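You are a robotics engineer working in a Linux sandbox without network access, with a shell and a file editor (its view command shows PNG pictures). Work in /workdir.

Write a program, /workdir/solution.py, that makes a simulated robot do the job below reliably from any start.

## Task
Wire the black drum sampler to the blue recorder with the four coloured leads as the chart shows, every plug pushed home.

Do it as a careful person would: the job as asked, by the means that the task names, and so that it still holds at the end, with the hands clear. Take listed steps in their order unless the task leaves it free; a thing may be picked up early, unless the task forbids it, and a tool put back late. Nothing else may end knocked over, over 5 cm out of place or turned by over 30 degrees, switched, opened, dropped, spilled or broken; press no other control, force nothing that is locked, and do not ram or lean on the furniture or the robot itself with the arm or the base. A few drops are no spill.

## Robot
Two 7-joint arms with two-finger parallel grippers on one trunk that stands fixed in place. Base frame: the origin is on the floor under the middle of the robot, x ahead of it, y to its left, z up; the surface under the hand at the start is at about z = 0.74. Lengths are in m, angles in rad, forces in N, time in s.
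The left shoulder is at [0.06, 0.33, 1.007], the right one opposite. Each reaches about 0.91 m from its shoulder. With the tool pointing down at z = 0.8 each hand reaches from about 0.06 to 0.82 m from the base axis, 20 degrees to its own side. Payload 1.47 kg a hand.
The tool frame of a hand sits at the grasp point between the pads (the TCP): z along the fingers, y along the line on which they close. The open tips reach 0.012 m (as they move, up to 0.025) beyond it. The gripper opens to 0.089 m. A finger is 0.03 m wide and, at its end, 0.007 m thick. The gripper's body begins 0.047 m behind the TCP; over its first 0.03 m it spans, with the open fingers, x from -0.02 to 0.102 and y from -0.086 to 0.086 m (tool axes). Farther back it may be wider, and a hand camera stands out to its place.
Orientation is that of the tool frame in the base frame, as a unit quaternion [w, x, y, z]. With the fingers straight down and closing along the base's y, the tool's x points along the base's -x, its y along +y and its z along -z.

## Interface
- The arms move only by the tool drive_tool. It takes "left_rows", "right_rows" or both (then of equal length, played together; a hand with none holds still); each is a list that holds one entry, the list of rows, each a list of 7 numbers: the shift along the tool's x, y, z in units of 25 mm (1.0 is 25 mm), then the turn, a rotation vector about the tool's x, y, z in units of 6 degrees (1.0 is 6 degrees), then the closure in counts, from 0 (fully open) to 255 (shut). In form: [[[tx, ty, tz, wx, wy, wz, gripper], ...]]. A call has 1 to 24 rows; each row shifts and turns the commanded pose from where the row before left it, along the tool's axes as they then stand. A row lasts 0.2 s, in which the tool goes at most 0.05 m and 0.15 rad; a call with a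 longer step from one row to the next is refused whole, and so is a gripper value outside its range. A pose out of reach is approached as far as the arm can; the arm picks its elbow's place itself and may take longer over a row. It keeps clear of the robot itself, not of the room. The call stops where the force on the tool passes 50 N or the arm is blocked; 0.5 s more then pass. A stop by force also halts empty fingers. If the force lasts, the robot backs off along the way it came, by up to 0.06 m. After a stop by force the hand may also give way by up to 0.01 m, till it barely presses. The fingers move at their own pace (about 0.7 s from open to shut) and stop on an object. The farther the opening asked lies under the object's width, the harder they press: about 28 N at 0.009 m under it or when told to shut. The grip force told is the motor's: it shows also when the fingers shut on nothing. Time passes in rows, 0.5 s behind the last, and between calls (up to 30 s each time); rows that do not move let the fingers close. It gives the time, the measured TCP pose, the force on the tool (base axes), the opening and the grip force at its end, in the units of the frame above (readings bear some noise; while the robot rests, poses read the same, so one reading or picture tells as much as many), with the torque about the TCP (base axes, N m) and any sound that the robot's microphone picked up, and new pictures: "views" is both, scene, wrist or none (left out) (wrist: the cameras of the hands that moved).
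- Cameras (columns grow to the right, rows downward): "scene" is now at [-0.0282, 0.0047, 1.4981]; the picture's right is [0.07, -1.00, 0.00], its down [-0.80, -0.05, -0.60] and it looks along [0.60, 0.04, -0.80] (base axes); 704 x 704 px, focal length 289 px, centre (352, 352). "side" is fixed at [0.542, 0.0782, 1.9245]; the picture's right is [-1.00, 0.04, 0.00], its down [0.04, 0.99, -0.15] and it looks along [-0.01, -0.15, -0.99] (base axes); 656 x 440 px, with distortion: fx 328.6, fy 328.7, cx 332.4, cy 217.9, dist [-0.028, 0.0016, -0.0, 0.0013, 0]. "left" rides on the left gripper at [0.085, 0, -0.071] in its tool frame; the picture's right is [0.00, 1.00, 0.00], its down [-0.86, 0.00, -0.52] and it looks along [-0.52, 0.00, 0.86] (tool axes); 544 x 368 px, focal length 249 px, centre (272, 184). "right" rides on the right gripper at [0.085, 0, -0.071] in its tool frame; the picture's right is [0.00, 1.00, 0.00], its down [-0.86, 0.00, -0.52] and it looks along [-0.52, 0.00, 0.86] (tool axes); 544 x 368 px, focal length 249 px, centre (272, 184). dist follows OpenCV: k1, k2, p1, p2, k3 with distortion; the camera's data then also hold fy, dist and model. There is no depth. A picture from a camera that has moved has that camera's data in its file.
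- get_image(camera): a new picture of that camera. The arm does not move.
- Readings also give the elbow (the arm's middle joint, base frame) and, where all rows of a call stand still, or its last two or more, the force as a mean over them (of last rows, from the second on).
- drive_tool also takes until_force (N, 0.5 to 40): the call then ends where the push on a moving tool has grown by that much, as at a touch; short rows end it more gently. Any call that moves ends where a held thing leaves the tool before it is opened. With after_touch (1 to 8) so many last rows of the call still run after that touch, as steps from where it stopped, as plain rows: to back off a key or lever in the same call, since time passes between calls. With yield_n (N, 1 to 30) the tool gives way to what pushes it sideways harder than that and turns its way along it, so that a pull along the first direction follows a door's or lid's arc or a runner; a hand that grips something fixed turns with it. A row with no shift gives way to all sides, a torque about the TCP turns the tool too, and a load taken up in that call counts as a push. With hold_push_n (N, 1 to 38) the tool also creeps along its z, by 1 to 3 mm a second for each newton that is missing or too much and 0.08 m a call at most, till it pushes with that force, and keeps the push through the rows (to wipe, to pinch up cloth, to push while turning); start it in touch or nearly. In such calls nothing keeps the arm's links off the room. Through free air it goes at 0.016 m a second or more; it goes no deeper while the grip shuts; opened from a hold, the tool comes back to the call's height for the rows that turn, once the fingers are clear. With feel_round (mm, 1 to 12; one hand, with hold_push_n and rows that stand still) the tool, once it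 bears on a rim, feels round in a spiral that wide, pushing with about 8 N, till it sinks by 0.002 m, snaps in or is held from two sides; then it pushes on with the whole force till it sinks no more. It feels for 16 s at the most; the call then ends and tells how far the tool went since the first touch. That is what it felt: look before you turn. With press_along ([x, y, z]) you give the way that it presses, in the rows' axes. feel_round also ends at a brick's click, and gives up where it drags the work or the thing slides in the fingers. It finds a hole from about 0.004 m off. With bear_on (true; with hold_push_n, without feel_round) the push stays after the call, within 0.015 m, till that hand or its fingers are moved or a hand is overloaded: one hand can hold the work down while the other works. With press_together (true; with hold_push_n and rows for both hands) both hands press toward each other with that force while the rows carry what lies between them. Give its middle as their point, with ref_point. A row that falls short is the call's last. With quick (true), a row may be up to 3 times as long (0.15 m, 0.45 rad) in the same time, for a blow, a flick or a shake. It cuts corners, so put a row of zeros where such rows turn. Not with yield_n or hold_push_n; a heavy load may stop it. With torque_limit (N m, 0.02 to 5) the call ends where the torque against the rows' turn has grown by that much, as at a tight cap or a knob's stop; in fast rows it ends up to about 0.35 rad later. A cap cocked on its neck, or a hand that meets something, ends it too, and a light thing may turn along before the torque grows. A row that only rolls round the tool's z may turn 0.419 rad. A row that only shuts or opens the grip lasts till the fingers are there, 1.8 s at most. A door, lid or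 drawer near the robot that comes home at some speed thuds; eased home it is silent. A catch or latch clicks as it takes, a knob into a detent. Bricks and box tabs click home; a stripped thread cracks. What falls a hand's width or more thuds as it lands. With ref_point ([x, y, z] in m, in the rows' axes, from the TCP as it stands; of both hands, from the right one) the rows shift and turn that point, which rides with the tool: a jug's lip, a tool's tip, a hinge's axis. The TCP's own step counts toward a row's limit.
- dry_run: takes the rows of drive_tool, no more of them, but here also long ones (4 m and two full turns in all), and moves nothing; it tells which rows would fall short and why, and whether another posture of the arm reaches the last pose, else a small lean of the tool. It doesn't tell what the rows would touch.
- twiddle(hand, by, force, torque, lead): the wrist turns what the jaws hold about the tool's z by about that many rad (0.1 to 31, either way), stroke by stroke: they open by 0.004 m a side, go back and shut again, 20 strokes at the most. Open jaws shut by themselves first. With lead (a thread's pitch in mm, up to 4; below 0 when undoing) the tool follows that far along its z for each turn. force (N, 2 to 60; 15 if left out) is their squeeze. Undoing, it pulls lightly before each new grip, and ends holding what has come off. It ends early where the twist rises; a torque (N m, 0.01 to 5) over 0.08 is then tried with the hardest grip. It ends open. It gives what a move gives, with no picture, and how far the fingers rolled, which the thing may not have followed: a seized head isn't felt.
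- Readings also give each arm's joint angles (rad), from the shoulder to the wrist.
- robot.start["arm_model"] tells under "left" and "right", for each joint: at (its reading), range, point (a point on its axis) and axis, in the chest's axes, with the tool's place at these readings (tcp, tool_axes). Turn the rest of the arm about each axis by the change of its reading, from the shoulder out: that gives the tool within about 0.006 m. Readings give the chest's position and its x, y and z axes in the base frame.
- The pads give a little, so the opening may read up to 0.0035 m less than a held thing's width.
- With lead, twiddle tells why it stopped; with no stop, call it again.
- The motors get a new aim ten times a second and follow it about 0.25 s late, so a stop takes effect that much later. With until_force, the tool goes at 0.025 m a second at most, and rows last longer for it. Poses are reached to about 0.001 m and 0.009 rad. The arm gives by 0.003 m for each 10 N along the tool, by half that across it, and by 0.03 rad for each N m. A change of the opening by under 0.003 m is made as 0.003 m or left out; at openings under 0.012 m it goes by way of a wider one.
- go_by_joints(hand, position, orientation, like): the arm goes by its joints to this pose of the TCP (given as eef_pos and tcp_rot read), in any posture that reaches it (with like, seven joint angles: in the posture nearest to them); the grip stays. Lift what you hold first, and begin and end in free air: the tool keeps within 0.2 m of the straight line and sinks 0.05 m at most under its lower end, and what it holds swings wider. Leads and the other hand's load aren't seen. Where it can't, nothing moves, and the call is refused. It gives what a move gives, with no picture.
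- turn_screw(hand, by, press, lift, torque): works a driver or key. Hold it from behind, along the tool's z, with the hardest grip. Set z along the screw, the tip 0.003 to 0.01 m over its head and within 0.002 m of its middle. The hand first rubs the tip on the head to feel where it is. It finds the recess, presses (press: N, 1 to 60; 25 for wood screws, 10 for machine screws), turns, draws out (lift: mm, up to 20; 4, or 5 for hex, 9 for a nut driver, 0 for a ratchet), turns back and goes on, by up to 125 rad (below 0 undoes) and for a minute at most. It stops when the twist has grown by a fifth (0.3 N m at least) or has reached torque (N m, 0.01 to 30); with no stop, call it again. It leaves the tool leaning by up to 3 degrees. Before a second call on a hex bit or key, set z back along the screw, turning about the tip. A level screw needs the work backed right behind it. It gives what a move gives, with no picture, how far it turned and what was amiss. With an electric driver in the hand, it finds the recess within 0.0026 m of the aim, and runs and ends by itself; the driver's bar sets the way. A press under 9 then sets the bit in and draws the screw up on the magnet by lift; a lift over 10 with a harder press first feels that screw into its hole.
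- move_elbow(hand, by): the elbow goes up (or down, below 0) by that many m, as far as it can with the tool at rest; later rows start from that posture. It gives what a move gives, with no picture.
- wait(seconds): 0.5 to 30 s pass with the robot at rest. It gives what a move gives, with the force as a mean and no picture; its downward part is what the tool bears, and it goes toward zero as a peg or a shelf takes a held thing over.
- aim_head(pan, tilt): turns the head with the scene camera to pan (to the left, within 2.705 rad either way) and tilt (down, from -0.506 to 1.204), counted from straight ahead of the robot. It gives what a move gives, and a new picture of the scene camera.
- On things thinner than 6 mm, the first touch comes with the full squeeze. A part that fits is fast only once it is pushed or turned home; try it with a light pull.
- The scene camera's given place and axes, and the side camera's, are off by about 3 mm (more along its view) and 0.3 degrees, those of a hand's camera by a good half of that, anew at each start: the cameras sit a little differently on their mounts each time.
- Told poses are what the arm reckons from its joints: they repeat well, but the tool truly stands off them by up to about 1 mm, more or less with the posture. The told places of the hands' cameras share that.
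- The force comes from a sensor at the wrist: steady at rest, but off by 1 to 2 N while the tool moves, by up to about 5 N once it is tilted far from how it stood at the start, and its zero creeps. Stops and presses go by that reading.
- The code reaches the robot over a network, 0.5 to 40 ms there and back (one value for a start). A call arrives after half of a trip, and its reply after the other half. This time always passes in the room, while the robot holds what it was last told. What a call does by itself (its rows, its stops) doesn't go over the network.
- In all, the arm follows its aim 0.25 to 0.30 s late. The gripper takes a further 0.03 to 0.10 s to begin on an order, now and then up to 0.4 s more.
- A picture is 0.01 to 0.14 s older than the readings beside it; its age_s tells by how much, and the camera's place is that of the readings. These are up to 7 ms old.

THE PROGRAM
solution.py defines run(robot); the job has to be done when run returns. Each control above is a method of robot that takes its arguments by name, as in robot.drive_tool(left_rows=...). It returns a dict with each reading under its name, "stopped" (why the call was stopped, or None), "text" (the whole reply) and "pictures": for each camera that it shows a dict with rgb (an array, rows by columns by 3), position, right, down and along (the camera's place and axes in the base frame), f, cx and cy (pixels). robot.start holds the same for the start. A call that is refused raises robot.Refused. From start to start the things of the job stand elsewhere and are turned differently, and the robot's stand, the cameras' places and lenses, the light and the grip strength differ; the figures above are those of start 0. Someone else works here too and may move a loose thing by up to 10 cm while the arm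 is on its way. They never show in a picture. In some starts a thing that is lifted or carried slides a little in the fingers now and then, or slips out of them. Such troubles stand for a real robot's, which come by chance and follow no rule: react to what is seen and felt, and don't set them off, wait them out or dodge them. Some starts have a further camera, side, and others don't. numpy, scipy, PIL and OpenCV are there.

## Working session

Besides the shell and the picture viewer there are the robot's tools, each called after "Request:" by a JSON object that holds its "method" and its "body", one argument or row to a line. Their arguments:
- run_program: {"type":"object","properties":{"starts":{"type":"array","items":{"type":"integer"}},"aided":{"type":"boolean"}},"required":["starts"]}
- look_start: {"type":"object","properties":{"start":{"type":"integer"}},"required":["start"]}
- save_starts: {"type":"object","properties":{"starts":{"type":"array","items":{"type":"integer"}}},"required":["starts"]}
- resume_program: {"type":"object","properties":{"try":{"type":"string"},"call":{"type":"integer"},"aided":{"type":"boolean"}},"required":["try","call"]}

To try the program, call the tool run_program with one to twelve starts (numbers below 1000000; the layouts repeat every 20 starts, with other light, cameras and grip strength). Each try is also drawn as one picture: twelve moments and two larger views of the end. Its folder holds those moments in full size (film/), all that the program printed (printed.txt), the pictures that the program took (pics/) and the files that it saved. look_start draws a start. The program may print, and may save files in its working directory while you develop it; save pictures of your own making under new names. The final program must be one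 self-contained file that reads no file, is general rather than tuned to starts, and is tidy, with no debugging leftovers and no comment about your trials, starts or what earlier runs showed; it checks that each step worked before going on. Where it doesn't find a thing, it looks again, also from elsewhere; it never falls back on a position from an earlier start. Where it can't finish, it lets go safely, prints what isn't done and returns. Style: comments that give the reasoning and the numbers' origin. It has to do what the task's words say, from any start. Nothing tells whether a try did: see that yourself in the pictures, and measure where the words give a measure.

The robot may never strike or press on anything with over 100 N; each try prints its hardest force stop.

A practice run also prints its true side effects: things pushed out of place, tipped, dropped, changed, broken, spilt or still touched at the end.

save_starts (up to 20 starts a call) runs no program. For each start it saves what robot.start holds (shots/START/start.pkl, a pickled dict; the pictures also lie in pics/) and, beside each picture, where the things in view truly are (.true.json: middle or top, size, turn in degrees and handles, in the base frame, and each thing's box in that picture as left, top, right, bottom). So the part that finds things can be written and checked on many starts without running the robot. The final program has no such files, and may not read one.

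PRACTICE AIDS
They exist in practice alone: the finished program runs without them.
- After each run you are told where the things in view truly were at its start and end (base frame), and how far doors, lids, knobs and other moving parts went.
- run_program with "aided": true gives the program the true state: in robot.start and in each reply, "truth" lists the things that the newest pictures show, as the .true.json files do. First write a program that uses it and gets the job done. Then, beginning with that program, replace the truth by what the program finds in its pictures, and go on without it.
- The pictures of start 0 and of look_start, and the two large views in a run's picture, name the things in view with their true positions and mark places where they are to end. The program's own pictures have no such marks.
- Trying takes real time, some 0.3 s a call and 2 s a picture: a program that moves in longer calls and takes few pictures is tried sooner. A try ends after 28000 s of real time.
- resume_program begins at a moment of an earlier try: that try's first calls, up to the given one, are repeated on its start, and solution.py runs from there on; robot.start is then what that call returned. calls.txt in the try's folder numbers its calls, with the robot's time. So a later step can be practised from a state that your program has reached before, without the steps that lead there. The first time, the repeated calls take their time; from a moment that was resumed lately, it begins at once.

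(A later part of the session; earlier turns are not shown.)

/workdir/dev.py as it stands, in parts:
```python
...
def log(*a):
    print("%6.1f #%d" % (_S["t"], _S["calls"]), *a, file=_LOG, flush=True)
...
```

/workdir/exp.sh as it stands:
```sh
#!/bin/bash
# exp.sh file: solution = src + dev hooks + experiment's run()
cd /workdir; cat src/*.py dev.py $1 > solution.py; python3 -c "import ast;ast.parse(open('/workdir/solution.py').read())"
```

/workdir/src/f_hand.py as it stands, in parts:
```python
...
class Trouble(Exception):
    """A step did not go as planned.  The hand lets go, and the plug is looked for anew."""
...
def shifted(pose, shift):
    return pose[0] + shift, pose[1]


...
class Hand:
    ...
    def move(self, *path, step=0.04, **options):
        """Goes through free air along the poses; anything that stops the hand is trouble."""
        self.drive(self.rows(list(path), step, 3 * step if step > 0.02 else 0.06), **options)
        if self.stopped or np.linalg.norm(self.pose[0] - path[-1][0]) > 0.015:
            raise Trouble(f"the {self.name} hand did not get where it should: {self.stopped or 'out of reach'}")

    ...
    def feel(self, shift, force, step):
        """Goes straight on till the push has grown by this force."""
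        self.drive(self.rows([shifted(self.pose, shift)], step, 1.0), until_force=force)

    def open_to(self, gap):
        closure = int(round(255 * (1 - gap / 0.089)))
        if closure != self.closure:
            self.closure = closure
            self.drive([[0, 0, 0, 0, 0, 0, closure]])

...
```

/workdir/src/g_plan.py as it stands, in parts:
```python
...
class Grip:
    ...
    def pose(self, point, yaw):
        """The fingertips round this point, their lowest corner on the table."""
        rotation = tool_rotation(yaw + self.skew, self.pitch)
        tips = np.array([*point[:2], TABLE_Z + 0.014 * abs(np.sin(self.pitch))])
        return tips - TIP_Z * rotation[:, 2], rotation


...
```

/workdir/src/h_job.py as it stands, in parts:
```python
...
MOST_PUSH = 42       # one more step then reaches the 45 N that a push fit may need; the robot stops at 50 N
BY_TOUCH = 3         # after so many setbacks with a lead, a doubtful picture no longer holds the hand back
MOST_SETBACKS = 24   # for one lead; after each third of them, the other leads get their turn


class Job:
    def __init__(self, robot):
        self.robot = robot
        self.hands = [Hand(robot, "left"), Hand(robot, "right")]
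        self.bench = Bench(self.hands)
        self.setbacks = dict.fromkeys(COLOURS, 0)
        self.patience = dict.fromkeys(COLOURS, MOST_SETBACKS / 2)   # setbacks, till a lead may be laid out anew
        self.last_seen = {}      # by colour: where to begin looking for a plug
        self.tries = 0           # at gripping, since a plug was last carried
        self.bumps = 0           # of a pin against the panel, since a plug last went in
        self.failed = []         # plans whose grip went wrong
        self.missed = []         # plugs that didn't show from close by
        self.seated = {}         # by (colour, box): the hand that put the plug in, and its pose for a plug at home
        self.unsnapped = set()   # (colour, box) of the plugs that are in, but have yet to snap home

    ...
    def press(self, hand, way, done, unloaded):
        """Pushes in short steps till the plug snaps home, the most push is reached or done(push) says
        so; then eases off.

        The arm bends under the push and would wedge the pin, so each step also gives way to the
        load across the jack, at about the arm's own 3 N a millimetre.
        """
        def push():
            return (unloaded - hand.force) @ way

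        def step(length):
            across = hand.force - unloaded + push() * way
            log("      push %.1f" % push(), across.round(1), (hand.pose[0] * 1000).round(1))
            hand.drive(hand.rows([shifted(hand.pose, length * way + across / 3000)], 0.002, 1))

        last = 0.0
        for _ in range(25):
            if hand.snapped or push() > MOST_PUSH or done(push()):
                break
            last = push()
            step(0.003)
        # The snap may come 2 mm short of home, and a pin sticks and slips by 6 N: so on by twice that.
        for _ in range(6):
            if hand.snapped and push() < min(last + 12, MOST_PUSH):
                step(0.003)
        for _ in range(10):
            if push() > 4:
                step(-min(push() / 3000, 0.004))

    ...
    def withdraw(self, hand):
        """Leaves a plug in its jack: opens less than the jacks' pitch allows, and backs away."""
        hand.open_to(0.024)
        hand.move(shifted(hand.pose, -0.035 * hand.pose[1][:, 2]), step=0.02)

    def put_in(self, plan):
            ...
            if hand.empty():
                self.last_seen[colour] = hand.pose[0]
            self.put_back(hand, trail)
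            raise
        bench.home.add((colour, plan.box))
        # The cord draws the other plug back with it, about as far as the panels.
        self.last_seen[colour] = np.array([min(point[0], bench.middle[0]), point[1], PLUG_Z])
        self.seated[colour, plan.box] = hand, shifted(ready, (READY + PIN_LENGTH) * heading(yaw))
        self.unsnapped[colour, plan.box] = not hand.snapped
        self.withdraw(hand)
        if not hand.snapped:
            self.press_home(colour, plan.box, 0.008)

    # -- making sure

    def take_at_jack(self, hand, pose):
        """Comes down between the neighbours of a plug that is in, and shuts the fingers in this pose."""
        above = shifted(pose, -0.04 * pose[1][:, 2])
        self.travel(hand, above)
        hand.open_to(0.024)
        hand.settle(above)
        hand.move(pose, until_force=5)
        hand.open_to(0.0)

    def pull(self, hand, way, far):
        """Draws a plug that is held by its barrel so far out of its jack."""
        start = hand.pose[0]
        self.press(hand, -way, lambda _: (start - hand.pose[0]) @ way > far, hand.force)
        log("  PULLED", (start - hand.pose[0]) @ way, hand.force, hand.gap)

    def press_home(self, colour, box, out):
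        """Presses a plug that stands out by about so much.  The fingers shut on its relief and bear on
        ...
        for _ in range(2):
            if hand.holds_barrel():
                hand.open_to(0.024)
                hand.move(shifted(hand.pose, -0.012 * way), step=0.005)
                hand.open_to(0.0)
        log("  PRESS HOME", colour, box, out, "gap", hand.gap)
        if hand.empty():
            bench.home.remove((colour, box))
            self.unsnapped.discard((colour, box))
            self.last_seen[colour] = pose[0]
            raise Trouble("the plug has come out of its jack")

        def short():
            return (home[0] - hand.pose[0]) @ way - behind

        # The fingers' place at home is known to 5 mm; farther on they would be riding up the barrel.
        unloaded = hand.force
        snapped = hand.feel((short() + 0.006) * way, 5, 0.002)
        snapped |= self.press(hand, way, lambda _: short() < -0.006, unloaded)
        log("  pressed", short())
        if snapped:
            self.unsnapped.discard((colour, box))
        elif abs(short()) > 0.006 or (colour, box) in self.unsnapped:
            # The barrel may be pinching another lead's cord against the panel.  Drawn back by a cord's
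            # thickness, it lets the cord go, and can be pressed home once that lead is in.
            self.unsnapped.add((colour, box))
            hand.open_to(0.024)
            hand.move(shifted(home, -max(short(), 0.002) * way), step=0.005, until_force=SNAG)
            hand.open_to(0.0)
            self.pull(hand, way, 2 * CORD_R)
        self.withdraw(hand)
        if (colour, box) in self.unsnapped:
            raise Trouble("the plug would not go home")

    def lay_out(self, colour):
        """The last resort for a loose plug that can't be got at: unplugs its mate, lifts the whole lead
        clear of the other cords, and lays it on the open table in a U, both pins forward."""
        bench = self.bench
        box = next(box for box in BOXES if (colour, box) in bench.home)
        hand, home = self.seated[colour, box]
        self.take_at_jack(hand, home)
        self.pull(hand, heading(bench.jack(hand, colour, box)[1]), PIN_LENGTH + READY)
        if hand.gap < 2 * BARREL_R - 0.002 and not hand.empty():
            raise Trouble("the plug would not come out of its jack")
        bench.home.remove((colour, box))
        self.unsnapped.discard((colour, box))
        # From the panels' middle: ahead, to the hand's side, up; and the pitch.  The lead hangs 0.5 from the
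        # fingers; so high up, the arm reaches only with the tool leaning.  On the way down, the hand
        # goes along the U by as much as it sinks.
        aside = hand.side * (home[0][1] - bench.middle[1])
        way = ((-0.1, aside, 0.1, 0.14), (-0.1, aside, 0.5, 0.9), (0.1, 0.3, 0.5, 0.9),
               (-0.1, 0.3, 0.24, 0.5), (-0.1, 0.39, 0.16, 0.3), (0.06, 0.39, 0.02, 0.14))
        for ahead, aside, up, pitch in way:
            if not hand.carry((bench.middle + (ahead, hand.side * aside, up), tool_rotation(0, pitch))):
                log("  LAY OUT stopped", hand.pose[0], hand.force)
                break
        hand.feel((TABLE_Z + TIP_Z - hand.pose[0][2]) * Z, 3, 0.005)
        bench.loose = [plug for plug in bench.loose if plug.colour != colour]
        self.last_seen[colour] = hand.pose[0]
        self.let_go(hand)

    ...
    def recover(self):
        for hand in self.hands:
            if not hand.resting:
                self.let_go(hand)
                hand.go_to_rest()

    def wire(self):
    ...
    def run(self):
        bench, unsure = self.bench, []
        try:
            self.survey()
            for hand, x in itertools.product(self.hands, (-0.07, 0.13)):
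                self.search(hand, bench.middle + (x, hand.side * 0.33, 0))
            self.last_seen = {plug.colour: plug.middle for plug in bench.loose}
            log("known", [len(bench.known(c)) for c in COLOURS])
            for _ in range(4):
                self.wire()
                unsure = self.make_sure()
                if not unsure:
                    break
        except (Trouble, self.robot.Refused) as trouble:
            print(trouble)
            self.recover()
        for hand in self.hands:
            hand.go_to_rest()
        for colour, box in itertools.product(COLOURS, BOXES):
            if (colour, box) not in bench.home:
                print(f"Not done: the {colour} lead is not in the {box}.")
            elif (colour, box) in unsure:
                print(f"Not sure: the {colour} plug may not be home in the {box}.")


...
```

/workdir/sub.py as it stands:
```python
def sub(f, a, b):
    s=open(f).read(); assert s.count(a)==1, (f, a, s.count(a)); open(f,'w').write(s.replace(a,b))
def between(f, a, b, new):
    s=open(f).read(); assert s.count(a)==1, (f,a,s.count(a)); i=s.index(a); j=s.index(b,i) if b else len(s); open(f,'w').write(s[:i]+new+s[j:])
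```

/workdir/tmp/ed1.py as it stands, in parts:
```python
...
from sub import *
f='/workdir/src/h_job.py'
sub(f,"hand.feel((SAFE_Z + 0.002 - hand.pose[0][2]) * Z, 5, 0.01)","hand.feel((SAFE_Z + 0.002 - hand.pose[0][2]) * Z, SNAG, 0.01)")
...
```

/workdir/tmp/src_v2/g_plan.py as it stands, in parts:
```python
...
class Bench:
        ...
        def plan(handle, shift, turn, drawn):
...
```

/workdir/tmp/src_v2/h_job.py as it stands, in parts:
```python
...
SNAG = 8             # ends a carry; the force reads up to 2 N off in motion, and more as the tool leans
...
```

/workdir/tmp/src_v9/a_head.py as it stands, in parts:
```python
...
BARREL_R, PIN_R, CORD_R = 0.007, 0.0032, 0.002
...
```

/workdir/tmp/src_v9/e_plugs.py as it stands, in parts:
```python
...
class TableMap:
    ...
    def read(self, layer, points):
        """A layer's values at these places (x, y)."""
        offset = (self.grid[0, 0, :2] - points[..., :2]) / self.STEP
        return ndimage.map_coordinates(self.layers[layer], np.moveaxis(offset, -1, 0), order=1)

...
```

```bash
cd /workdir && python3 - <<'E'
import sys; sys.path.insert(0,'/workdir')
from sub import *
H='src/h_job.py'
sub(H,'''        self.unsnapped = set()   # (colour, box) of the plugs that are in, but have yet to snap home''','''        self.unsnapped = {}      # by (colour, box): how often a plug that has yet to snap home was pressed''')
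sub(H,'''        self.unsnapped[colour, plan.box] = not hand.snapped
        self.withdraw(hand)
        if not hand.snapped:
''','''        if not hand.snapped:
            self.unsnapped[colour, plan.box] = 0
        self.withdraw(hand)
        if (colour, plan.box) in self.unsnapped:
''')
s=open(H).read().replace("self.unsnapped.discard((colour, box))","self.unsnapped.pop((colour, box), None)"); open(H,'w').write(s)
sub(H,'''        above = shifted(pose, -0.04 * pose[1][:, 2])
''','''        above, hand.snapped = shifted(pose, -0.04 * pose[1][:, 2]), False
''')
between(H,'''        snapped = hand.feel((short() + 0.006)''','''    def lay_out''','''        hand.feel((short() + 0.006) * way, 5, 0.002)
        self.press(hand, way, lambda _: short() < -0.006, unloaded)
        log("  pressed", short())
        stuck = not hand.snapped and (abs(short()) > 0.006 or (colour, box) in self.unsnapped)
        if hand.snapped:
            self.unsnapped.pop((colour, box), None)
        elif (colour, box) in self.unsnapped and self.unsnapped[colour, box] < CHECKS - 1:
            # The barrel may be pinching another lead's cord against the panel.  Drawn back by a cord's
            # thickness, it lets the cord go, and can be pressed home once that lead is in.
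            self.unsnapped[colour, box] += 1
            hand.open_to(0.024)
            hand.move(shifted(home, -max(short(), 0.002) * way), step=0.005, until_force=SNAG)
            hand.open_to(0.0)
            self.pull(hand, way, 2 * CORD_R)
        self.withdraw(hand)
        if stuck:
            raise Trouble("the plug would not go home")

''')
sub(H,'''            for _ in range(4):
                self.wire()''','''            for _ in range(CHECKS):
                self.wire()''')
sub(H,'''MOST_SETBACKS = 24   # for one lead; after each third of them, the other leads get their turn
''','''MOST_SETBACKS = 24   # for one lead; after each third of them, the other leads get their turn
CHECKS = 4           # of all plugs, at the most; each is followed by mending what it found
''')
sub(H,'''            last = push()
            step(0.003)
''','''            last = push()
            step(min(0.003, (MOST_PUSH + 6 - last) / 3000))
''')
sub(H,'''            if hand.snapped and push() < min(last + 12, MOST_PUSH):
''','''            if hand.snapped and push() < min(last + 12, MOST_PUSH - 4):
''')
open('tmp/e28.py','w').write('''

_make_sure = Job.make_sure
def _all(self):
    failed = _make_sure(self)
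    for (colour, box) in sorted(self.bench.home):
        try:
            self.press_home(colour, box, 0.002)
        except Trouble as t:
            log("TROUBLE", colour, box, t); print(colour, box, t); self.recover()
    return failed
Job.make_sure = _all
''')
E
./exp.sh tmp/e28.py; cat brief.sh
```

```text
#!/bin/bash
grep -E "Insertion|Draw|drawn|draw gap|TROUBLE|moved|felt table at [2-9]|felt table at [0-9][0-9]|STOP|dry run|FEEL|pushed F|gap 0.01[0-25-9]|known|END|reseat|RESEAT|$2" runs/$1/log.txt | sed -e 's/np.float64//; s/array//g; s/Insertion/Ins/; s/TROUBLE \([a-z]*\) /TROUBLE /; s/ 0.045//; s/skew 0 pitch 0 //' | cut -c1-150
```

Request:
{"method": "run_program", "body": {
  "starts": [220,222,227,230],
  "aided": true
}}

```text
start 220: the program ran to its end; ended at 1172 s after 801 calls; force stops 0; side effects: none; picture: runs/064_start220/film.png
truly, at the start (base frame, m): red lead middle [0.407, 0.349, 0.743]; red plug middle [0.52, 0.443, 0.747], turned -61.0 degrees; red plug middle [0.547, 0.395, 0.747], turned -61.0 degrees; yellow lead middle [0.619, -0.226, 0.743]; yellow plug middle [0.767, -0.251, 0.747], turned -125.0 degrees; yellow plug middle [0.735, -0.296, 0.747], turned -125.0 degrees; green lead middle [0.478, 0.213, 0.743]; green plug middle [0.604, 0.289, 0.747], turned -70.0 degrees; green plug middle [0.624, 0.237, 0.747], turned -70.0 degrees; white lead middle [0.573, -0.373, 0.743]; white plug middle [0.72, -0.386, 0.747], turned -106.0 degrees; white plug middle [0.705, -0.44, 0.747], turned -106.0 degrees; black pickup middle [0.466, -0.66, 0.755], turned -90.0 degrees; gold pickup middle [0.466, -0.75, 0.755], turned -90.0 degrees; pickup ring middle [0.576, -0.66, 0.744], turned -90.0 degrees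; pickup ring middle [0.576, -0.75, 0.744], turned -90.0 degrees
truly, at the end (base frame, m): red lead middle [0.492, 0.021, 0.773]; red plug middle [0.583, -0.125, 0.785], turned -90.0 degrees; red plug middle [0.583, 0.165, 0.785], turned -90.0 degrees; yellow lead middle [0.447, 0.022, 0.764]; yellow plug middle [0.583, 0.125, 0.785], turned -90.0 degrees; yellow plug middle [0.583, -0.045, 0.785], turned -90.0 degrees; green lead middle [0.525, -0.051, 0.769]; green plug middle [0.583, 0.085, 0.785], turned -90.0 degrees; green plug middle [0.583, -0.165, 0.785], turned -90.0 degrees; white lead middle [0.488, -0.006, 0.761]; white plug middle [0.583, 0.045, 0.785], turned -89.0 degrees; white plug middle [0.583, -0.085, 0.785], turned -90.0 degrees; black pickup middle [0.466, -0.66, 0.755], turned -90.0 degrees; gold pickup middle [0.466, -0.75, 0.755], turned -90.0 degrees; pickup ring middle [0.576, -0.66, 0.744], turned -90.0 degrees; pickup ring middle [0.576, -0.75, 0.744], turned -90.0 degrees
truly, parts that move: second window handle turns from 0 (shut) to 90 (open) degrees: 0 at the start, 0 to 0 on the way, 0 at the end
yellow lead: the fingers did not get down to the table; trying again

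start 222: the program ran to its end; ended at 1141 s after 816 calls; force stops 0; side effects: none; picture: runs/064_start222/film.png
truly, at the start (base frame, m): red lead middle [0.443, 0.352, 0.743]; red plug middle [0.589, 0.369, 0.747], turned -94.0 degrees; red plug middle [0.585, 0.313, 0.747], turned -94.0 degrees; yellow lead middle [0.405, -0.24, 0.743]; yellow plug middle [0.55, -0.269, 0.747], turned -112.0 degrees; yellow plug middle [0.529, -0.321, 0.747], turned -112.0 degrees; green lead middle [0.417, 0.186, 0.743]; green plug middle [0.558, 0.226, 0.747], turned -85.0 degrees; green plug middle [0.563, 0.171, 0.747], turned -85.0 degrees; white lead middle [0.538, -0.354, 0.743]; white plug middle [0.672, -0.29, 0.747], turned -103.0 degrees; white plug middle [0.659, -0.344, 0.747], turned -103.0 degrees; wiring chart middle [0.778, 0.075, 0.873], turned -90.0 degrees
truly, at the end (base frame, m): red lead middle [0.431, -0.025, 0.774]; red plug middle [0.533, -0.175, 0.785], turned -90.0 degrees; red plug middle [0.533, 0.115, 0.785], turned -90.0 degrees; yellow lead middle [0.417, -0.011, 0.759]; yellow plug middle [0.533, -0.095, 0.785], turned -90.0 degrees; yellow plug middle [0.533, 0.075, 0.785], turned -90.0 degrees; green lead middle [0.431, -0.091, 0.765]; green plug middle [0.533, -0.215, 0.785], turned -90.0 degrees; green plug middle [0.533, 0.035, 0.785], turned -90.0 degrees; white lead middle [0.407, -0.072, 0.78]; white plug middle [0.533, -0.135, 0.785], turned -90.0 degrees; white plug middle [0.533, -0.005, 0.785], turned -90.0 degrees; black pickup middle [0.416, -0.71, 0.755], turned -90.0 degrees; pickup ring middle [0.526, -0.71, 0.744], turned -90.0 degrees; gold pickup middle [0.416, -0.8, 0.755], turned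 -90.0 degrees; pickup ring middle [0.526, -0.8, 0.744], turned -90.0 degrees
truly, parts that move: second window handle turns from 0 (shut) to 90 (open) degrees: 0 at the start, 0 to 0 on the way, 0 at the end
white lead: the fingers did not shut on the barrel alone; trying again

start 227: the program ran to its end; ended at 1065 s after 761 calls; force stops 0; side effects: none; picture: runs/064_start227/film.png
truly, at the start (base frame, m): red lead middle [0.585, 0.25, 0.744]; red plug middle [0.703, 0.338, 0.747], turned -64.0 degrees; red plug middle [0.728, 0.288, 0.747], turned -64.0 degrees; yellow lead middle [0.457, -0.369, 0.744]; yellow plug middle [0.597, -0.328, 0.747], turned -85.0 degrees; yellow plug middle [0.604, -0.383, 0.747], turned -85.0 degrees; green lead middle [0.459, 0.21, 0.743]; green plug middle [0.604, 0.185, 0.747], turned -111.0 degrees; green plug middle [0.584, 0.132, 0.747], turned -111.0 degrees; white lead middle [0.591, -0.405, 0.743]; white plug middle [0.738, -0.414, 0.747], turned -105.0 degrees; white plug middle [0.724, -0.468, 0.747], turned -105.0 degrees
truly, at the end (base frame, m): red lead middle [0.489, -0.103, 0.77]; red plug middle [0.583, -0.225, 0.785], turned -90.0 degrees; red plug middle [0.583, 0.065, 0.785], turned -90.0 degrees; yellow lead middle [0.473, -0.064, 0.766]; yellow plug middle [0.583, -0.145, 0.785], turned -90.0 degrees; yellow plug middle [0.583, 0.025, 0.785], turned -90.0 degrees; green lead middle [0.483, -0.14, 0.761]; green plug middle [0.583, -0.265, 0.785], turned -91.0 degrees; green plug middle [0.583, -0.015, 0.785], turned -90.0 degrees; white lead middle [0.456, -0.12, 0.763]; white plug middle [0.583, -0.185, 0.785], turned -90.0 degrees; white plug middle [0.583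, -0.055, 0.785], turned -90.0 degrees; black pickup middle [0.466, -0.76, 0.755], turned -90.0 degrees; pickup ring middle [0.576, -0.76, 0.744], turned -90.0 degrees; gold pickup middle [0.466, -0.85, 0.755], turned -90.0 degrees; pickup ring middle [0.576, -0.85, 0.744], turned -90.0 degrees
yellow recorder the plug would not go home

start 230: the program ran to its end; ended at 1063 s after 719 calls; force stops 0; side effects: none; picture: runs/064_start230/film.png
truly, at the start (base frame, m): red lead middle [0.53, 0.584, 0.737]; red plug middle [0.672, 0.543, 0.747], turned -118.0 degrees; red plug middle [0.645, 0.494, 0.747], turned -119.0 degrees; yellow lead middle [0.485, -0.222, 0.742]; yellow plug middle [0.607, -0.139, 0.747], turned -67.0 degrees; yellow plug middle [0.629, -0.19, 0.747], turned -67.0 degrees; green lead middle [0.62, 0.395, 0.743]; green plug middle [0.765, 0.423, 0.747], turned -90.0 degrees; green plug middle [0.764, 0.367, 0.747], turned -90.0 degrees; white lead middle [0.759, -0.26, 0.743]; white plug middle [0.853, -0.147, 0.747], turned -50.0 degrees; white plug middle [0.888, -0.189, 0.747], turned -50.0 degrees; gold pickup middle [0.566, -0.65, 0.755], turned -90.0 degrees; black pickup middle [0.566, -0.56, 0.755], turned -90.0 degrees; pickup ring middle [0.676, -0.65, 0.744], turned -90.0 degrees; pickup ring middle [0.676, -0.56, 0.744], turned -90.0 degrees
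truly, at the end (base frame, m): red lead middle [0.604, 0.11, 0.774]; red plug middle [0.683, 0.265, 0.785], turned -90.0 degrees; red plug middle [0.683, -0.025, 0.785], turned -90.0 degrees; yellow lead middle [0.575, 0.147, 0.758]; yellow plug middle [0.683, 0.055, 0.785], turned -90.0 degrees; yellow plug middle [0.683, 0.225, 0.785], turned -89.0 degrees; green lead middle [0.584, 0.058, 0.762]; green plug middle [0.683, -0.065, 0.785], turned -91.0 degrees; green plug middle [0.683, 0.185, 0.785], turned -89.0 degrees; white lead middle [0.567, 0.085, 0.766]; white plug middle [0.683, 0.015, 0.785], turned -90.0 degrees; white plug middle [0.683, 0.145, 0.785], turned -90.0 degrees; black pickup middle [0.566, -0.56, 0.755], turned -90.0 degrees; gold pickup middle [0.566, -0.65, 0.755], turned -90.0 degrees; pickup ring middle [0.676, -0.56, 0.744], turned -90.0 degrees; pickup ring middle [0.676, -0.65, 0.744], turned -90.0 degrees
yellow lead: the plug doesn't sit straight in the fingers; trying again
white sampler the plug would not go home
yellow sampler the plug would not go home
```

```bash
cd /workdir && ls && cat build.sh && wc -l src/* && ls runs | tail -8
```

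```text
__pycache__
base.py
brief.sh
build.sh
dev.py
exp.sh
geo.py
kin.py
lib.py
mont.py
pic.py
pics
runs
shots
solution.py
src
start0
sub.py
sv
t_aim.py
t_boxes.py
t_cord.py
t_diff.py
t_hand.py
t_inhand.py
t_lay.py
t_layouts.py
t_ortho.py
t_plan.py
t_plugs.py
t_reg.py
t_regshow.py
t_show.py
t_state.py
t_strip.py
tmp
#!/bin/bash
cd /workdir
if [ "$1" = final ]; then cat src/*.py | grep -vE '^\s*(log|record|check_plug)\(' > solution.py; else cat src/*.py dev.py > solution.py; fi
python3 -c "import ast;ast.parse(open('/workdir/solution.py').read())"
   71 src/a_head.py
   75 src/b_view.py
  184 src/c_boxes.py
   62 src/d_shapes.py
  207 src/e_plugs.py
   65 src/e_view_in_hand.py
  162 src/f_hand.py
  304 src/g_plan.py
  681 src/h_job.py
 1811 total
062_start229
062_start230
062_start231
063_start220
064_start220
064_start222
064_start227
064_start230
```

```bash
cd /workdir && for s in 220 222 227 230; do echo "== $s"; grep -nE "pressed|would not|short|make_sure|unsnapped" runs/064_start$s/log.txt | cut -c1-200 | tail -40; done
```

```text
== 220
301: 946.6 #610   pressed -0.001299088044692795
319: 973.4 #633   pressed 9.92850638499472e-05
342:1006.1 #662   pressed -0.0015999204265515245
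362:1034.4 #686   pressed -0.0014007124036552292
382:1070.6 #714   pressed -0.0014018923927314395
403:1101.1 #742   pressed -0.0017997656018028975
423:1130.2 #767   pressed -0.0005025519472601561
446:1163.7 #797   pressed -0.0031987670888094545
== 222
283: 895.2 #593   pressed 0.00010000272347426495
310: 930.9 #626   pressed -0.00019998648078128206
334: 964.5 #657   pressed -0.00029959125196044045
369:1006.0 #696   pressed -0.0009999891834414285
389:1041.4 #726   pressed -0.0017999918280519195
410:1070.3 #752   pressed -0.0013001357637057002
433:1101.9 #782   pressed -0.0021998827637993747
456:1133.9 #812   pressed -0.0004002876963852993
== 227
284: 809.7 #545   pressed 0.0006947699277549957
305: 840.1 #571   pressed 0.0022958802870700623
342: 886.8 #614   pressed 0.0002908732688584534
367: 922.4 #645   pressed 0.0016962956228252155
385: 957.4 #673   pressed -0.00120108198481007
405: 987.5 #700   pressed -0.001899851266880477
425:1016.5 #726   pressed -0.01269355617635728
426:1019.4 #728 TROUBLE yellow recorder the plug would not go home
447:1057.9 #757   pressed -0.001000331627717059
== 230
158: 582.3 #345    > dry_run right hand would fall short: row 2, 3, 4, 5, 6, 7, 8 (row 2: joint 7 at its end (1 is at the shoulder); short by 0.017 m and 0.122 rad; another posture of the arm reaches 
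159: 586.9 #348    > dry_run right hand would fall short: row 2, 3, 4, 5, 6, 7, 8 (row 2: joint 7 at its end (1 is at the shoulder); short by 0.043 m and 0.105 rad; another posture of the arm reaches 
161: 586.9 #349    > dry_run right hand would fall short: row 2, 3, 4, 5 (row 2: joint 7 at its end (1 is at the shoulder); short by 0.015 m and 0.035 rad; another posture of the arm reaches the last 
163: 586.9 #350    > dry_run right hand would fall short: row 2, 3, 4, 5 (row 2: joint 7 at its end (1 is at the shoulder); short by 0.043 m and 0.105 rad; another posture of the arm reaches the last 
165: 586.9 #351    > dry_run right hand would fall short: row 2, 3, 4, 5, 6, 7, 8 (row 2: joint 7 at its end (1 is at the shoulder); short by 0.043 m and 0.105 rad; another posture of the arm reaches 
167: 586.9 #352    > dry_run right hand would fall short: row 2, 3, 4, 5 (row 2: joint 7 at its end (1 is at the shoulder); short by 0.015 m and 0.035 rad; another posture of the arm reaches the last 
169: 586.9 #353    > dry_run right hand would fall short: row 2, 3, 4, 5 (row 2: joint 7 at its end (1 is at the shoulder); short by 0.015 m and 0.035 rad; another posture of the arm reaches the last 
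171: 586.9 #354    > dry_run right hand would fall short: row 2, 3, 4, 5, 6, 7, 8 (row 2: joint 7 at its end (1 is at the shoulder); short by 0.043 m and 0.105 rad; another posture of the arm reaches 
173: 586.9 #355    > dry_run right hand would fall short: row 2, 3, 4, 5 (row 2: joint 7 at its end (1 is at the shoulder); short by 0.015 m and 0.035 rad; another posture of the arm reaches the last 
175: 586.9 #356    > dry_run right hand would fall short: row 2, 3, 4, 5, 6, 7, 8 (row 2: joint 7 at its end (1 is at the shoulder); short by 0.015 m and 0.035 rad; another posture of the arm reaches 
177: 586.9 #357    > dry_run right hand would fall short: row 2, 3, 4, 5, 8 (row 2: joint 7 at its end (1 is at the shoulder); short by 0.043 m and 0.105 rad; another posture of the arm reaches the la
179: 586.9 #358    > dry_run right hand would fall short: row 2, 3, 4, 5, 6, 7, 8 (row 2: joint 7 at its end (1 is at the shoulder); short by 0.043 m and 0.105 rad; another posture of the arm reaches 
181: 586.9 #359    > dry_run right hand would fall short: row 2, 3, 4, 5, 6, 7, 8 (row 2: joint 7 at its end (1 is at the shoulder); short by 0.056 m and 0.157 rad; another posture of the arm reaches 
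183: 586.9 #360    > dry_run right hand would fall short: row 2, 3, 4, 5, 6, 7, 8 (row 2: joint 7 at its end (1 is at the shoulder); short by 0.043 m and 0.105 rad; another posture of the arm reaches 
185: 586.9 #361    > dry_run right hand would fall short: row 2, 3, 4, 5, 6 (row 2: joint 7 at its end (1 is at the shoulder); short by 0.043 m and 0.105 rad; another posture of the arm reaches the la
187: 586.9 #362    > dry_run right hand would fall short: row 2, 3, 4, 5, 6, 7, 8 (row 2: joint 7 at its end (1 is at the shoulder); short by 0.056 m and 0.157 rad; another posture of the arm reaches 
189: 586.9 #363    > dry_run right hand would fall short: row 2, 3, 4, 5, 6, 7, 8 (row 2: joint 7 at its end (1 is at the shoulder); short by 0.056 m and 0.157 rad; another posture of the arm reaches 
196: 623.5 #386    > dry_run right hand would fall short: row 2, 3, 4, 5, 6 (row 2: joint 7 at its end (1 is at the shoulder); short by 0.024 m and 0.14 rad; another posture of the arm reaches the las
197: 628.0 #389    > dry_run right hand would fall short: row 2, 3, 4, 5, 6 (row 2: joint 7 at its end (1 is at the shoulder); short by 0.046 m and 0.105 rad; another posture of the arm reaches the la
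273: 822.9 #514   pressed -0.0011019668241103696
290: 849.4 #538   pressed -0.0022999199554789365
310: 878.9 #565   pressed -0.0007019691423463537
328: 906.4 #590   pressed -0.0020015945817281854
350: 944.6 #622   pressed -0.002799826783089647
371: 974.4 #650   pressed -0.016993730513047495
372: 977.2 #652 TROUBLE white sampler the plug would not go home
394:1017.3 #682   pressed -0.003000074209686527
418:1050.0 #713   pressed -0.013191252093017948
419:1052.7 #715 TROUBLE yellow sampler the plug would not go home
```

```bash
cd /workdir && cp -r src tmp/src_v10 && cat src/h_job.py | sed -n 1,350p
```

```text
# ---------------------------------------------------------------------------------------------
# The job

MOST_PUSH = 42       # one more step then reaches the 45 N that a push fit may need; the robot stops at 50 N
BY_TOUCH = 3         # after so many setbacks with a lead, a doubtful picture no longer holds the hand back
MOST_SETBACKS = 24   # for one lead; after each third of them, the other leads get their turn
CHECKS = 4           # of all plugs, at the most; each is followed by mending what it found


class Job:
    def __init__(self, robot):
        self.robot = robot
        self.hands = [Hand(robot, "left"), Hand(robot, "right")]
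        self.bench = Bench(self.hands)
        self.setbacks = dict.fromkeys(COLOURS, 0)
        self.patience = dict.fromkeys(COLOURS, MOST_SETBACKS / 2)   # setbacks, till a lead may be laid out anew
        self.last_seen = {}      # by colour: where to begin looking for a plug
        self.tries = 0           # at gripping, since a plug was last carried
        self.bumps = 0           # of a pin against the panel, since a plug last went in
        self.failed = []         # plans whose grip went wrong
        self.missed = []         # plugs that didn't show from close by
        self.seated = {}         # by (colour, box): the hand that put the plug in, and its pose for a plug at home
        self.unsnapped = {}      # by (colour, box): how often a plug that has yet to snap home was pressed

    # -- moving about

    def use(self, hand):
        """Only one hand is over the table at a time."""
        for other in self.hands:
            if other is not hand:
                other.go_to_rest()

    def travel(self, hand, pose):
        self.use(hand)
        hand.move(*self.bench.route(hand.pose, pose))

    def can_go(self, hand, *path):
        """Whether a hand reaches these poses; if not from its present posture, then from its rest."""
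        self.use(hand)
        while not hand.reaches(self.bench.route(hand.pose, path[0]) + list(path[1:])):
            if hand.resting:
                return False
            hand.go_to_rest()
        return True

    def visit(self, hand, pose):
        """Goes to a pose to look from; False if the hand can't."""
        if not self.can_go(hand, pose):
            return False
        try:
            self.travel(hand, pose)
        except Trouble:
            return False
        return True

    def look_down(self, hand, spot, height, turn=0.0):
        """Brings a hand over a spot.  Its picture then shows about 0.1 before and behind it, clear of the fingers."""
        spot = np.array([*spot[:2], height])
        yaw = hand.side * (max(hand.side * bearing(spot - hand.shoulder), 0) + turn)
        # Where the hand can't get over the spot, it looks at it from farther back.
        for pitch, back in ((-0.15, 0.0), (0.15, 0.08), (0.35, 0.16)):
            pose = spot - back * heading(yaw), tool_rotation(yaw, pitch)
            roomy = clearance([pose], LOOK_GAP, self.bench.solids) > 0.03
            if roomy and hand.may_reach(pose) and self.visit(hand, pose):
                hand.open_to(LOOK_GAP)
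                return True
        return False

    # -- the boxes and the chart

    def locate_boxes(self):
        for pan, tilt in ((0.0, 0.85), (-0.4, 0.85), (0.4, 0.85), (0.0, 0.6), (0.0, 1.1)):
            recorder = find_recorder(View(self.robot.aim_head(pan=pan, tilt=tilt)["pictures"]["scene"]))
            if recorder is not None:
                return recorder + BOX_SPACING / 2 * Y
        raise Trouble("the recorder was not found")

    def measure_panels(self, hand):
        """Fits both panels to two or more of this hand's pictures; returns the writing on them."""
        bench = self.bench
        sightings = {box: [] for box in BOXES}
        places = (0.09, 0.07, 0.115), (0.09, -0.07, 0.115), (0.12, 0.11, 0.13), (0.12, -0.11, 0.13), (0.07, 0.0, 0.10)
        for back, aside, up in places:
            if all(sightings.values()) and len({view for seen in sightings.values() for view, _ in seen}) >= 2:
                break
            if self.visit(hand, (bench.middle + (-back, hand.side * aside, up), tool_rotation(0, 0.35))):
                view = hand.look()
                for box, pixels in find_jack_rows(view, bench.middle).items():
                    sightings[box].append((view, pixels))
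        if not all(sightings.values()):
            raise Trouble("the jacks were not found")
        panels = bench.panels[hand] = {box: fit_panel(seen) for box, seen in sightings.items()}
        bench.middle = np.mean([panel.middle for panel in panels.values()], axis=0)
        return {box: panel_labels(min((view for view, _ in sightings[box]),
                                      key=lambda view: abs(view.position[1] - panel.middle[1])), panel)
                for box, panel in panels.items()}

    def survey(self):
        bench = self.bench
        for hand in self.hands:
            hand.go_to_rest()
        bench.middle = self.locate_boxes()
        writings = [self.measure_panels(hand) for hand in self.hands[::-1]]
        # The chart stands behind the sampler; the hand looks over the box's top.
        places = (0.10, 0.0, 0.295, 0.75), (0.07, -0.05, 0.25, 0.85), (0.14, 0.05, 0.25, 0.9), (0.14, -0.1, 0.3, 0.75)
        for hand, (back, aside, up, pitch) in itertools.product(self.hands, places):
            sampler = bench.panels[hand]["sampler"]
            if not self.visit(hand, (sampler.middle + (-back, aside, up), tool_rotation(0, pitch))):
                continue
            view = hand.look()
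            for labels in writings[::-1]:
                chart = read_chart(view, sampler.middle + (0.215, 0, 0.12), labels)
                if chart:
                    bench.wiring, bars = chart
                    bench.solids = [*map(box_solid, bench.panels[hand].values()), chart_solid(bars, sampler.yaw)]
                    bench.sill = block(bench.middle * (1, 1, 0), 0.0, (SILL_EDGE, 1), (-1, 1), (TABLE_Z, SILL_TOP))
                    return
        raise Trouble("the chart could not be read")

    # -- finding plugs

    def search(self, hand, spot, height=0.98, turn=0.0):
        """Looks for plugs round a spot; returns the picture's map, or None."""
        return self.bench.update(hand) if self.look_down(hand, spot, height, turn) else None

    def look_for(self, colour):
        """Looks round till a lead's loose plugs are known, the second time from lower down and askew."""
        bench = self.bench
        likely = self.last_seen.get(colour, bench.middle)
        looks = [(bench.nearer_first(likely)[0], likely)] if colour in self.last_seen else []
        for hand in bench.nearer_first(likely):
            spots = [bench.middle + (x, hand.side * y, 0)
                     for x, y in ((-0.14, 0.17), (-0.10, 0.38), (0.05, 0.27), (0.15, 0.38), (-0.14, 0.0))]
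            looks += [(hand, spot) for spot in sorted(spots, key=lambda spot: np.linalg.norm(spot - likely))]
        for count, ((height, turn), (hand, spot)) in enumerate(itertools.product(((0.98, 0.0), (0.92, 0.7)), looks)):
            # After three looks one plug will do: its hidden mate may well come out when it is moved.
            if len(bench.known(colour)) >= (len(bench.open_boxes(colour)) if count < 3 else 1):
                break
            self.search(hand, spot, height, turn)

    def find(self, colour):
        """The loose plugs of a lead.  One that is buried, or hangs over the table's edge, is only guessed at."""
        bench = self.bench
        self.look_for(colour)
        if bench.known(colour):
            return bench.known(colour)
        self.setbacks[colour] += 2
        hanger = bench.hanger(colour)
        table = self.search(bench.nearer_first(hanger)[0], np.array([bench.middle[0] - 0.13, hanger[1], PLUG_Z]))
        if table is None:
            raise Trouble("no plug was found")
        return [Plug(colour, hanger - 0.15 * X, np.pi, table)]

    def find_anew(self):
        """A lead drags along any other whose loop lies round it.  Found now, that one comes next, before
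        more cords hang over it or sweep it off the table."""
        self.bench.loose = []
        for colour in COLOURS:
            self.look_for(colour)

    def look_closely(self, plan):
        """Goes over a planned grip and looks again: things get moved, and cords drag each other along.

        Returns the point to grip and the tool's pose for it.
        """
        bench, grip, colour = self.bench, plan.grip, plan.plug.colour
        self.travel(grip.hand, shifted(plan.path[0], HOVER * Z))
        grip.hand.open_to(LOOK_GAP)
        table = bench.update(grip.hand)
        self.last_seen[colour] = plan.plug.middle
        bench.loose = [p for p in bench.loose if p is not plan.plug]
        if grip.radius == CORD_R:
            point, yaw, others = table.cord_near(colour, plan.point, plan.yaw, 0.014)[0], plan.yaw, []
        else:
            plug = next((p for p in bench.loose if p.table is table and p.colour == colour
                         and np.linalg.norm(p.middle - plan.plug.middle) < 0.02
                         and abs(wrap(p.yaw - plan.yaw)) < 0.25), None)
            if plug is None:
                # Glare may hide a plug from this one place.  Found there anew from elsewhere, it is there.
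                again = any(np.linalg.norm(plan.plug.middle - p.middle) < 0.008 for p in self.missed)
                self.missed.append(plan.plug)
                if not again or plan.plug.score < 0.6:
                    raise Moved
                plug = plan.plug
            if isinstance(plan, Insertion) and bench.pinned(plug):
                raise Moved
            check_plug(plug)
            point, yaw, others = plug.at(PIN_AT if grip.radius == PIN_R else GRIP_AT), plug.yaw, bench.other_plugs(plug)
        # Less room is asked than in planning, so that a millimetre doesn't upset the plan.
        if point is None or not bench.fits(grip, [grip.pose(point, yaw)], others, 0.002, -0.004):
            raise Moved
        planned = bench.clutter(grip, colour, plan.plug.table, plan.point, plan.yaw)
        found = bench.clutter(grip, colour, table, point, yaw)
        log("  clutter", round(planned, 3), round(found, 3))
        if planned <= CLEAR < found - 0.02 and self.setbacks[colour] < BY_TOUCH:
            self.failed.append(plan)
            raise Moved
        # From here on, both plugs of the lead get moved.
        bench.loose = [p for p in bench.loose if p.colour != colour]
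        return point, grip.pose(point, yaw)

    # -- gripping

    def pinch(self, grip, pose, highest):
        """Comes down round something, feels for the table and shuts the fingers just over it.

        They may come to stand this high at most.  Returns how high they stood.
        """
        hand = grip.hand
        hand.open_to(grip.gap)
        hand.move(shifted(pose, HOVER * Z), step=0.02)
        hand.move(shifted(pose, 0.021 * Z), step=0.02, until_force=SNAG)
        hand.settle(shifted(pose, 0.021 * Z))
        hand.feel(-0.016 * Z, 3, 0.004)
        if not hand.stopped:
            hand.feel(-0.012 * Z, 2.5, 0.0008)
        felt = hand.pose[0][2] - pose[0][2]
        log("  felt table at", round(felt * 1000, 1), bool(hand.stopped))
        if not hand.stopped or felt > highest:
            raise Trouble("the fingers did not get down to the table")
        hand.move(shifted(hand.pose, grip.radius / 7 * Z))
        hand.open_to(0.0)
        return felt

    def let_go(self, hand):
        """Opens no more than it must, and rises.

        A loop of cord may cling to a finger.  It then holds the hand back, or shows when the fingers are
        shut.  It is lowered again, and the finger backs out of it, toward the cords before the boxes.
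        """
        low = hand.pose[0][2]
        if hand.closure == 255:
            hand.open_to(max(hand.gap + 0.01, 0.024))
        for gap in (0.05, 0.01, 0.07, 0.024):
            if hand.pose[0][2] < SAFE_Z:
                hand.feel((SAFE_Z + 0.002 - hand.pose[0][2]) * Z, SNAG, 0.01)
            if hand.pose[0][2] >= SAFE_Z:
                hand.open_to(0.0)
                if hand.empty():
                    break
                log("  CLING", hand.gap)
                hand.feel((low + 0.02 - hand.pose[0][2]) * Z, 3, 0.01)
                hand.open_to(0.024)
            hand.feel((-0.02, np.clip(self.bench.middle[1] - hand.pose[0][1], -0.03, 0.03), -0.02), 5, 0.01)
            hand.open_to(gap)

    def put_back(self, hand, trail):
        """Lays a held plug down where it was taken from, going back the way it came."""
        for pose in trail[::-1]:
            if hand.empty() or not hand.carry(pose):
                break
        if not hand.empty():
            hand.feel((trail[0][0][2] - 0.002 - hand.pose[0][2]) * Z, 3, 0.004)

    # -- drawing a plug into the open

    def draw_out(self, plan):
        hand = plan.grip.hand
        _, pose = self.look_closely(plan)
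        self.failed.append(plan)
        # For this it will do if a finger stands on another cord.
        self.pinch(plan.grip, pose, 0.007)
        log("  draw gap", hand.gap)
        if hand.empty():
            raise Trouble("the fingers shut on nothing")
        offset = hand.pose[0] - plan.path[0][0]
        # Under 5 N no plug comes out of its jack.  One that stays caught in another cord is worth some risk of that.
        pull = 5 if self.setbacks[plan.plug.colour] < MOST_SETBACKS / 3 else 10
        hand.drive(hand.rows([shifted(pose, offset) for pose in plan.path[1:-2]], 0.02, 0.1), until_force=pull)
        log("  drawn", bool(hand.stopped), hand.gap, "expect", plan.end[:2] - self.bench.middle[:2])
        if not hand.stopped:
            self.failed.clear()
            self.last_seen[plan.plug.colour] = plan.end
        hand.feel((pose[0][2] + 0.004 - hand.pose[0][2]) * Z, 3, 0.004)
        self.let_go(hand)

    # -- putting a plug in

    def aim(self, hand, hold, colour, jack, yaw):
        """Checks in a picture how the plug sits in the fingers, and sets its pin before the ring."""
        view, (tail, forward), aside = hand.look(), hold.plug(hand.pose), hand.pose[1][:, 1]
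        seen = measure_plug(view, tail, forward, aside, colour)
        ring = ring_over_pin(view, jack, yaw)
        record(hand, "ready", hold, colour, view)
        log("  aim", None if seen is None else (np.array(seen) * 1000).round(1), None if ring is None else ((ring - jack) * 1000).round(1))
        # A plug that has sunk in the fingers with its pin up looks only a little longer, but far back.
        if seen is None or abs(seen[1]) > 0.012 or seen[1] - seen[0] > 0.0075:
            # If fresh grips look no better, the light is to blame: touch and the snap have to do.
            if self.setbacks[colour] >= BY_TOUCH:
                return
            raise Trouble("the plug doesn't sit straight in the fingers")
        slide, stretch, offset = seen
        position, rotation = hand.pose
        if ring is not None:
            # Plug and ring lie in one picture, so the camera's error drops out of their distance.
            error = (ring - tail - PLUG_LENGTH * forward) @ aside - offset
            log("  correction", round(error * 1000, 1))
            position = position + np.clip(error, -0.004, 0.004) * aside
        # The camera's own error makes up to 3 mm of slide and 4.5 mm of stretch, and a plug that sits high
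        # or low shows more slide than stretch.  The rest is a tilt: seen at 45 degrees, a plug looks
        # shorter by the height that its barrel's front lies under its tail.  After a pin has missed its
        # jack, every other try takes even a small stretch for a tilt.
        if abs(stretch) > max(0.0045, abs(slide)) or self.bumps % 2:
            # Leaning back farther than this, the fingers would meet the box's top edge.
            tilt = max(-stretch / BARREL_END, -0.14 - hold.pitch)
            log("  LEVEL", round(np.degrees(tilt), 1))
            levelled = rotation @ Rotation.from_rotvec(-tilt * Y).as_matrix()
            position, rotation = position + (rotation - levelled) @ hold.point, levelled
            hold.pitch += tilt
        hold.point += (slide - np.clip(slide, -0.003, 0.003)) * forward @ hand.pose[1]
        hand.settle((position, rotation))

    def press(self, hand, way, done, unloaded):
        """Pushes in short steps till the plug snaps home, the most push is reached or done(push) says
        so; then eases off.

        The arm bends under the push and would wedge the pin, so each step also gives way to the
        load across the jack, at about the arm's own 3 N a millimetre.
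        """
        def push():
            return (unloaded - hand.force) @ way

        def step(length):
            across = hand.force - unloaded + push() * way
            log("      push %.1f" % push(), across.round(1), (hand.pose[0] * 1000).round(1))
            hand.drive(hand.rows([shifted(hand.pose, length * way + across / 3000)], 0.002, 1))

        last = 0.0
        for _ in range(25):
            if hand.snapped or push() > MOST_PUSH or done(push()):
                break
            last = push()
            step(min(0.003, (MOST_PUSH + 6 - last) / 3000))
        # The snap may come 2 mm short of home, and a pin sticks and slips by 6 N: so on by twice that.
        for _ in range(6):
            if hand.snapped and push() < min(last + 12, MOST_PUSH - 4):
                step(0.003)
        for _ in range(10):
            if push() > 4:
                step(-min(push() / 3000, 0.004))

    def push_in(self, hand, hold, jack, yaw):
        """Pushes the held plug into its jack."""
        way, ready, unloaded = heading(yaw), hand.pose, hand.force
        hand.snapped = False

        def depth():
            tail, forward = hold.plug(hand.pose)
            return (tail + PLUG_LENGTH * forward - jack) @ way
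```

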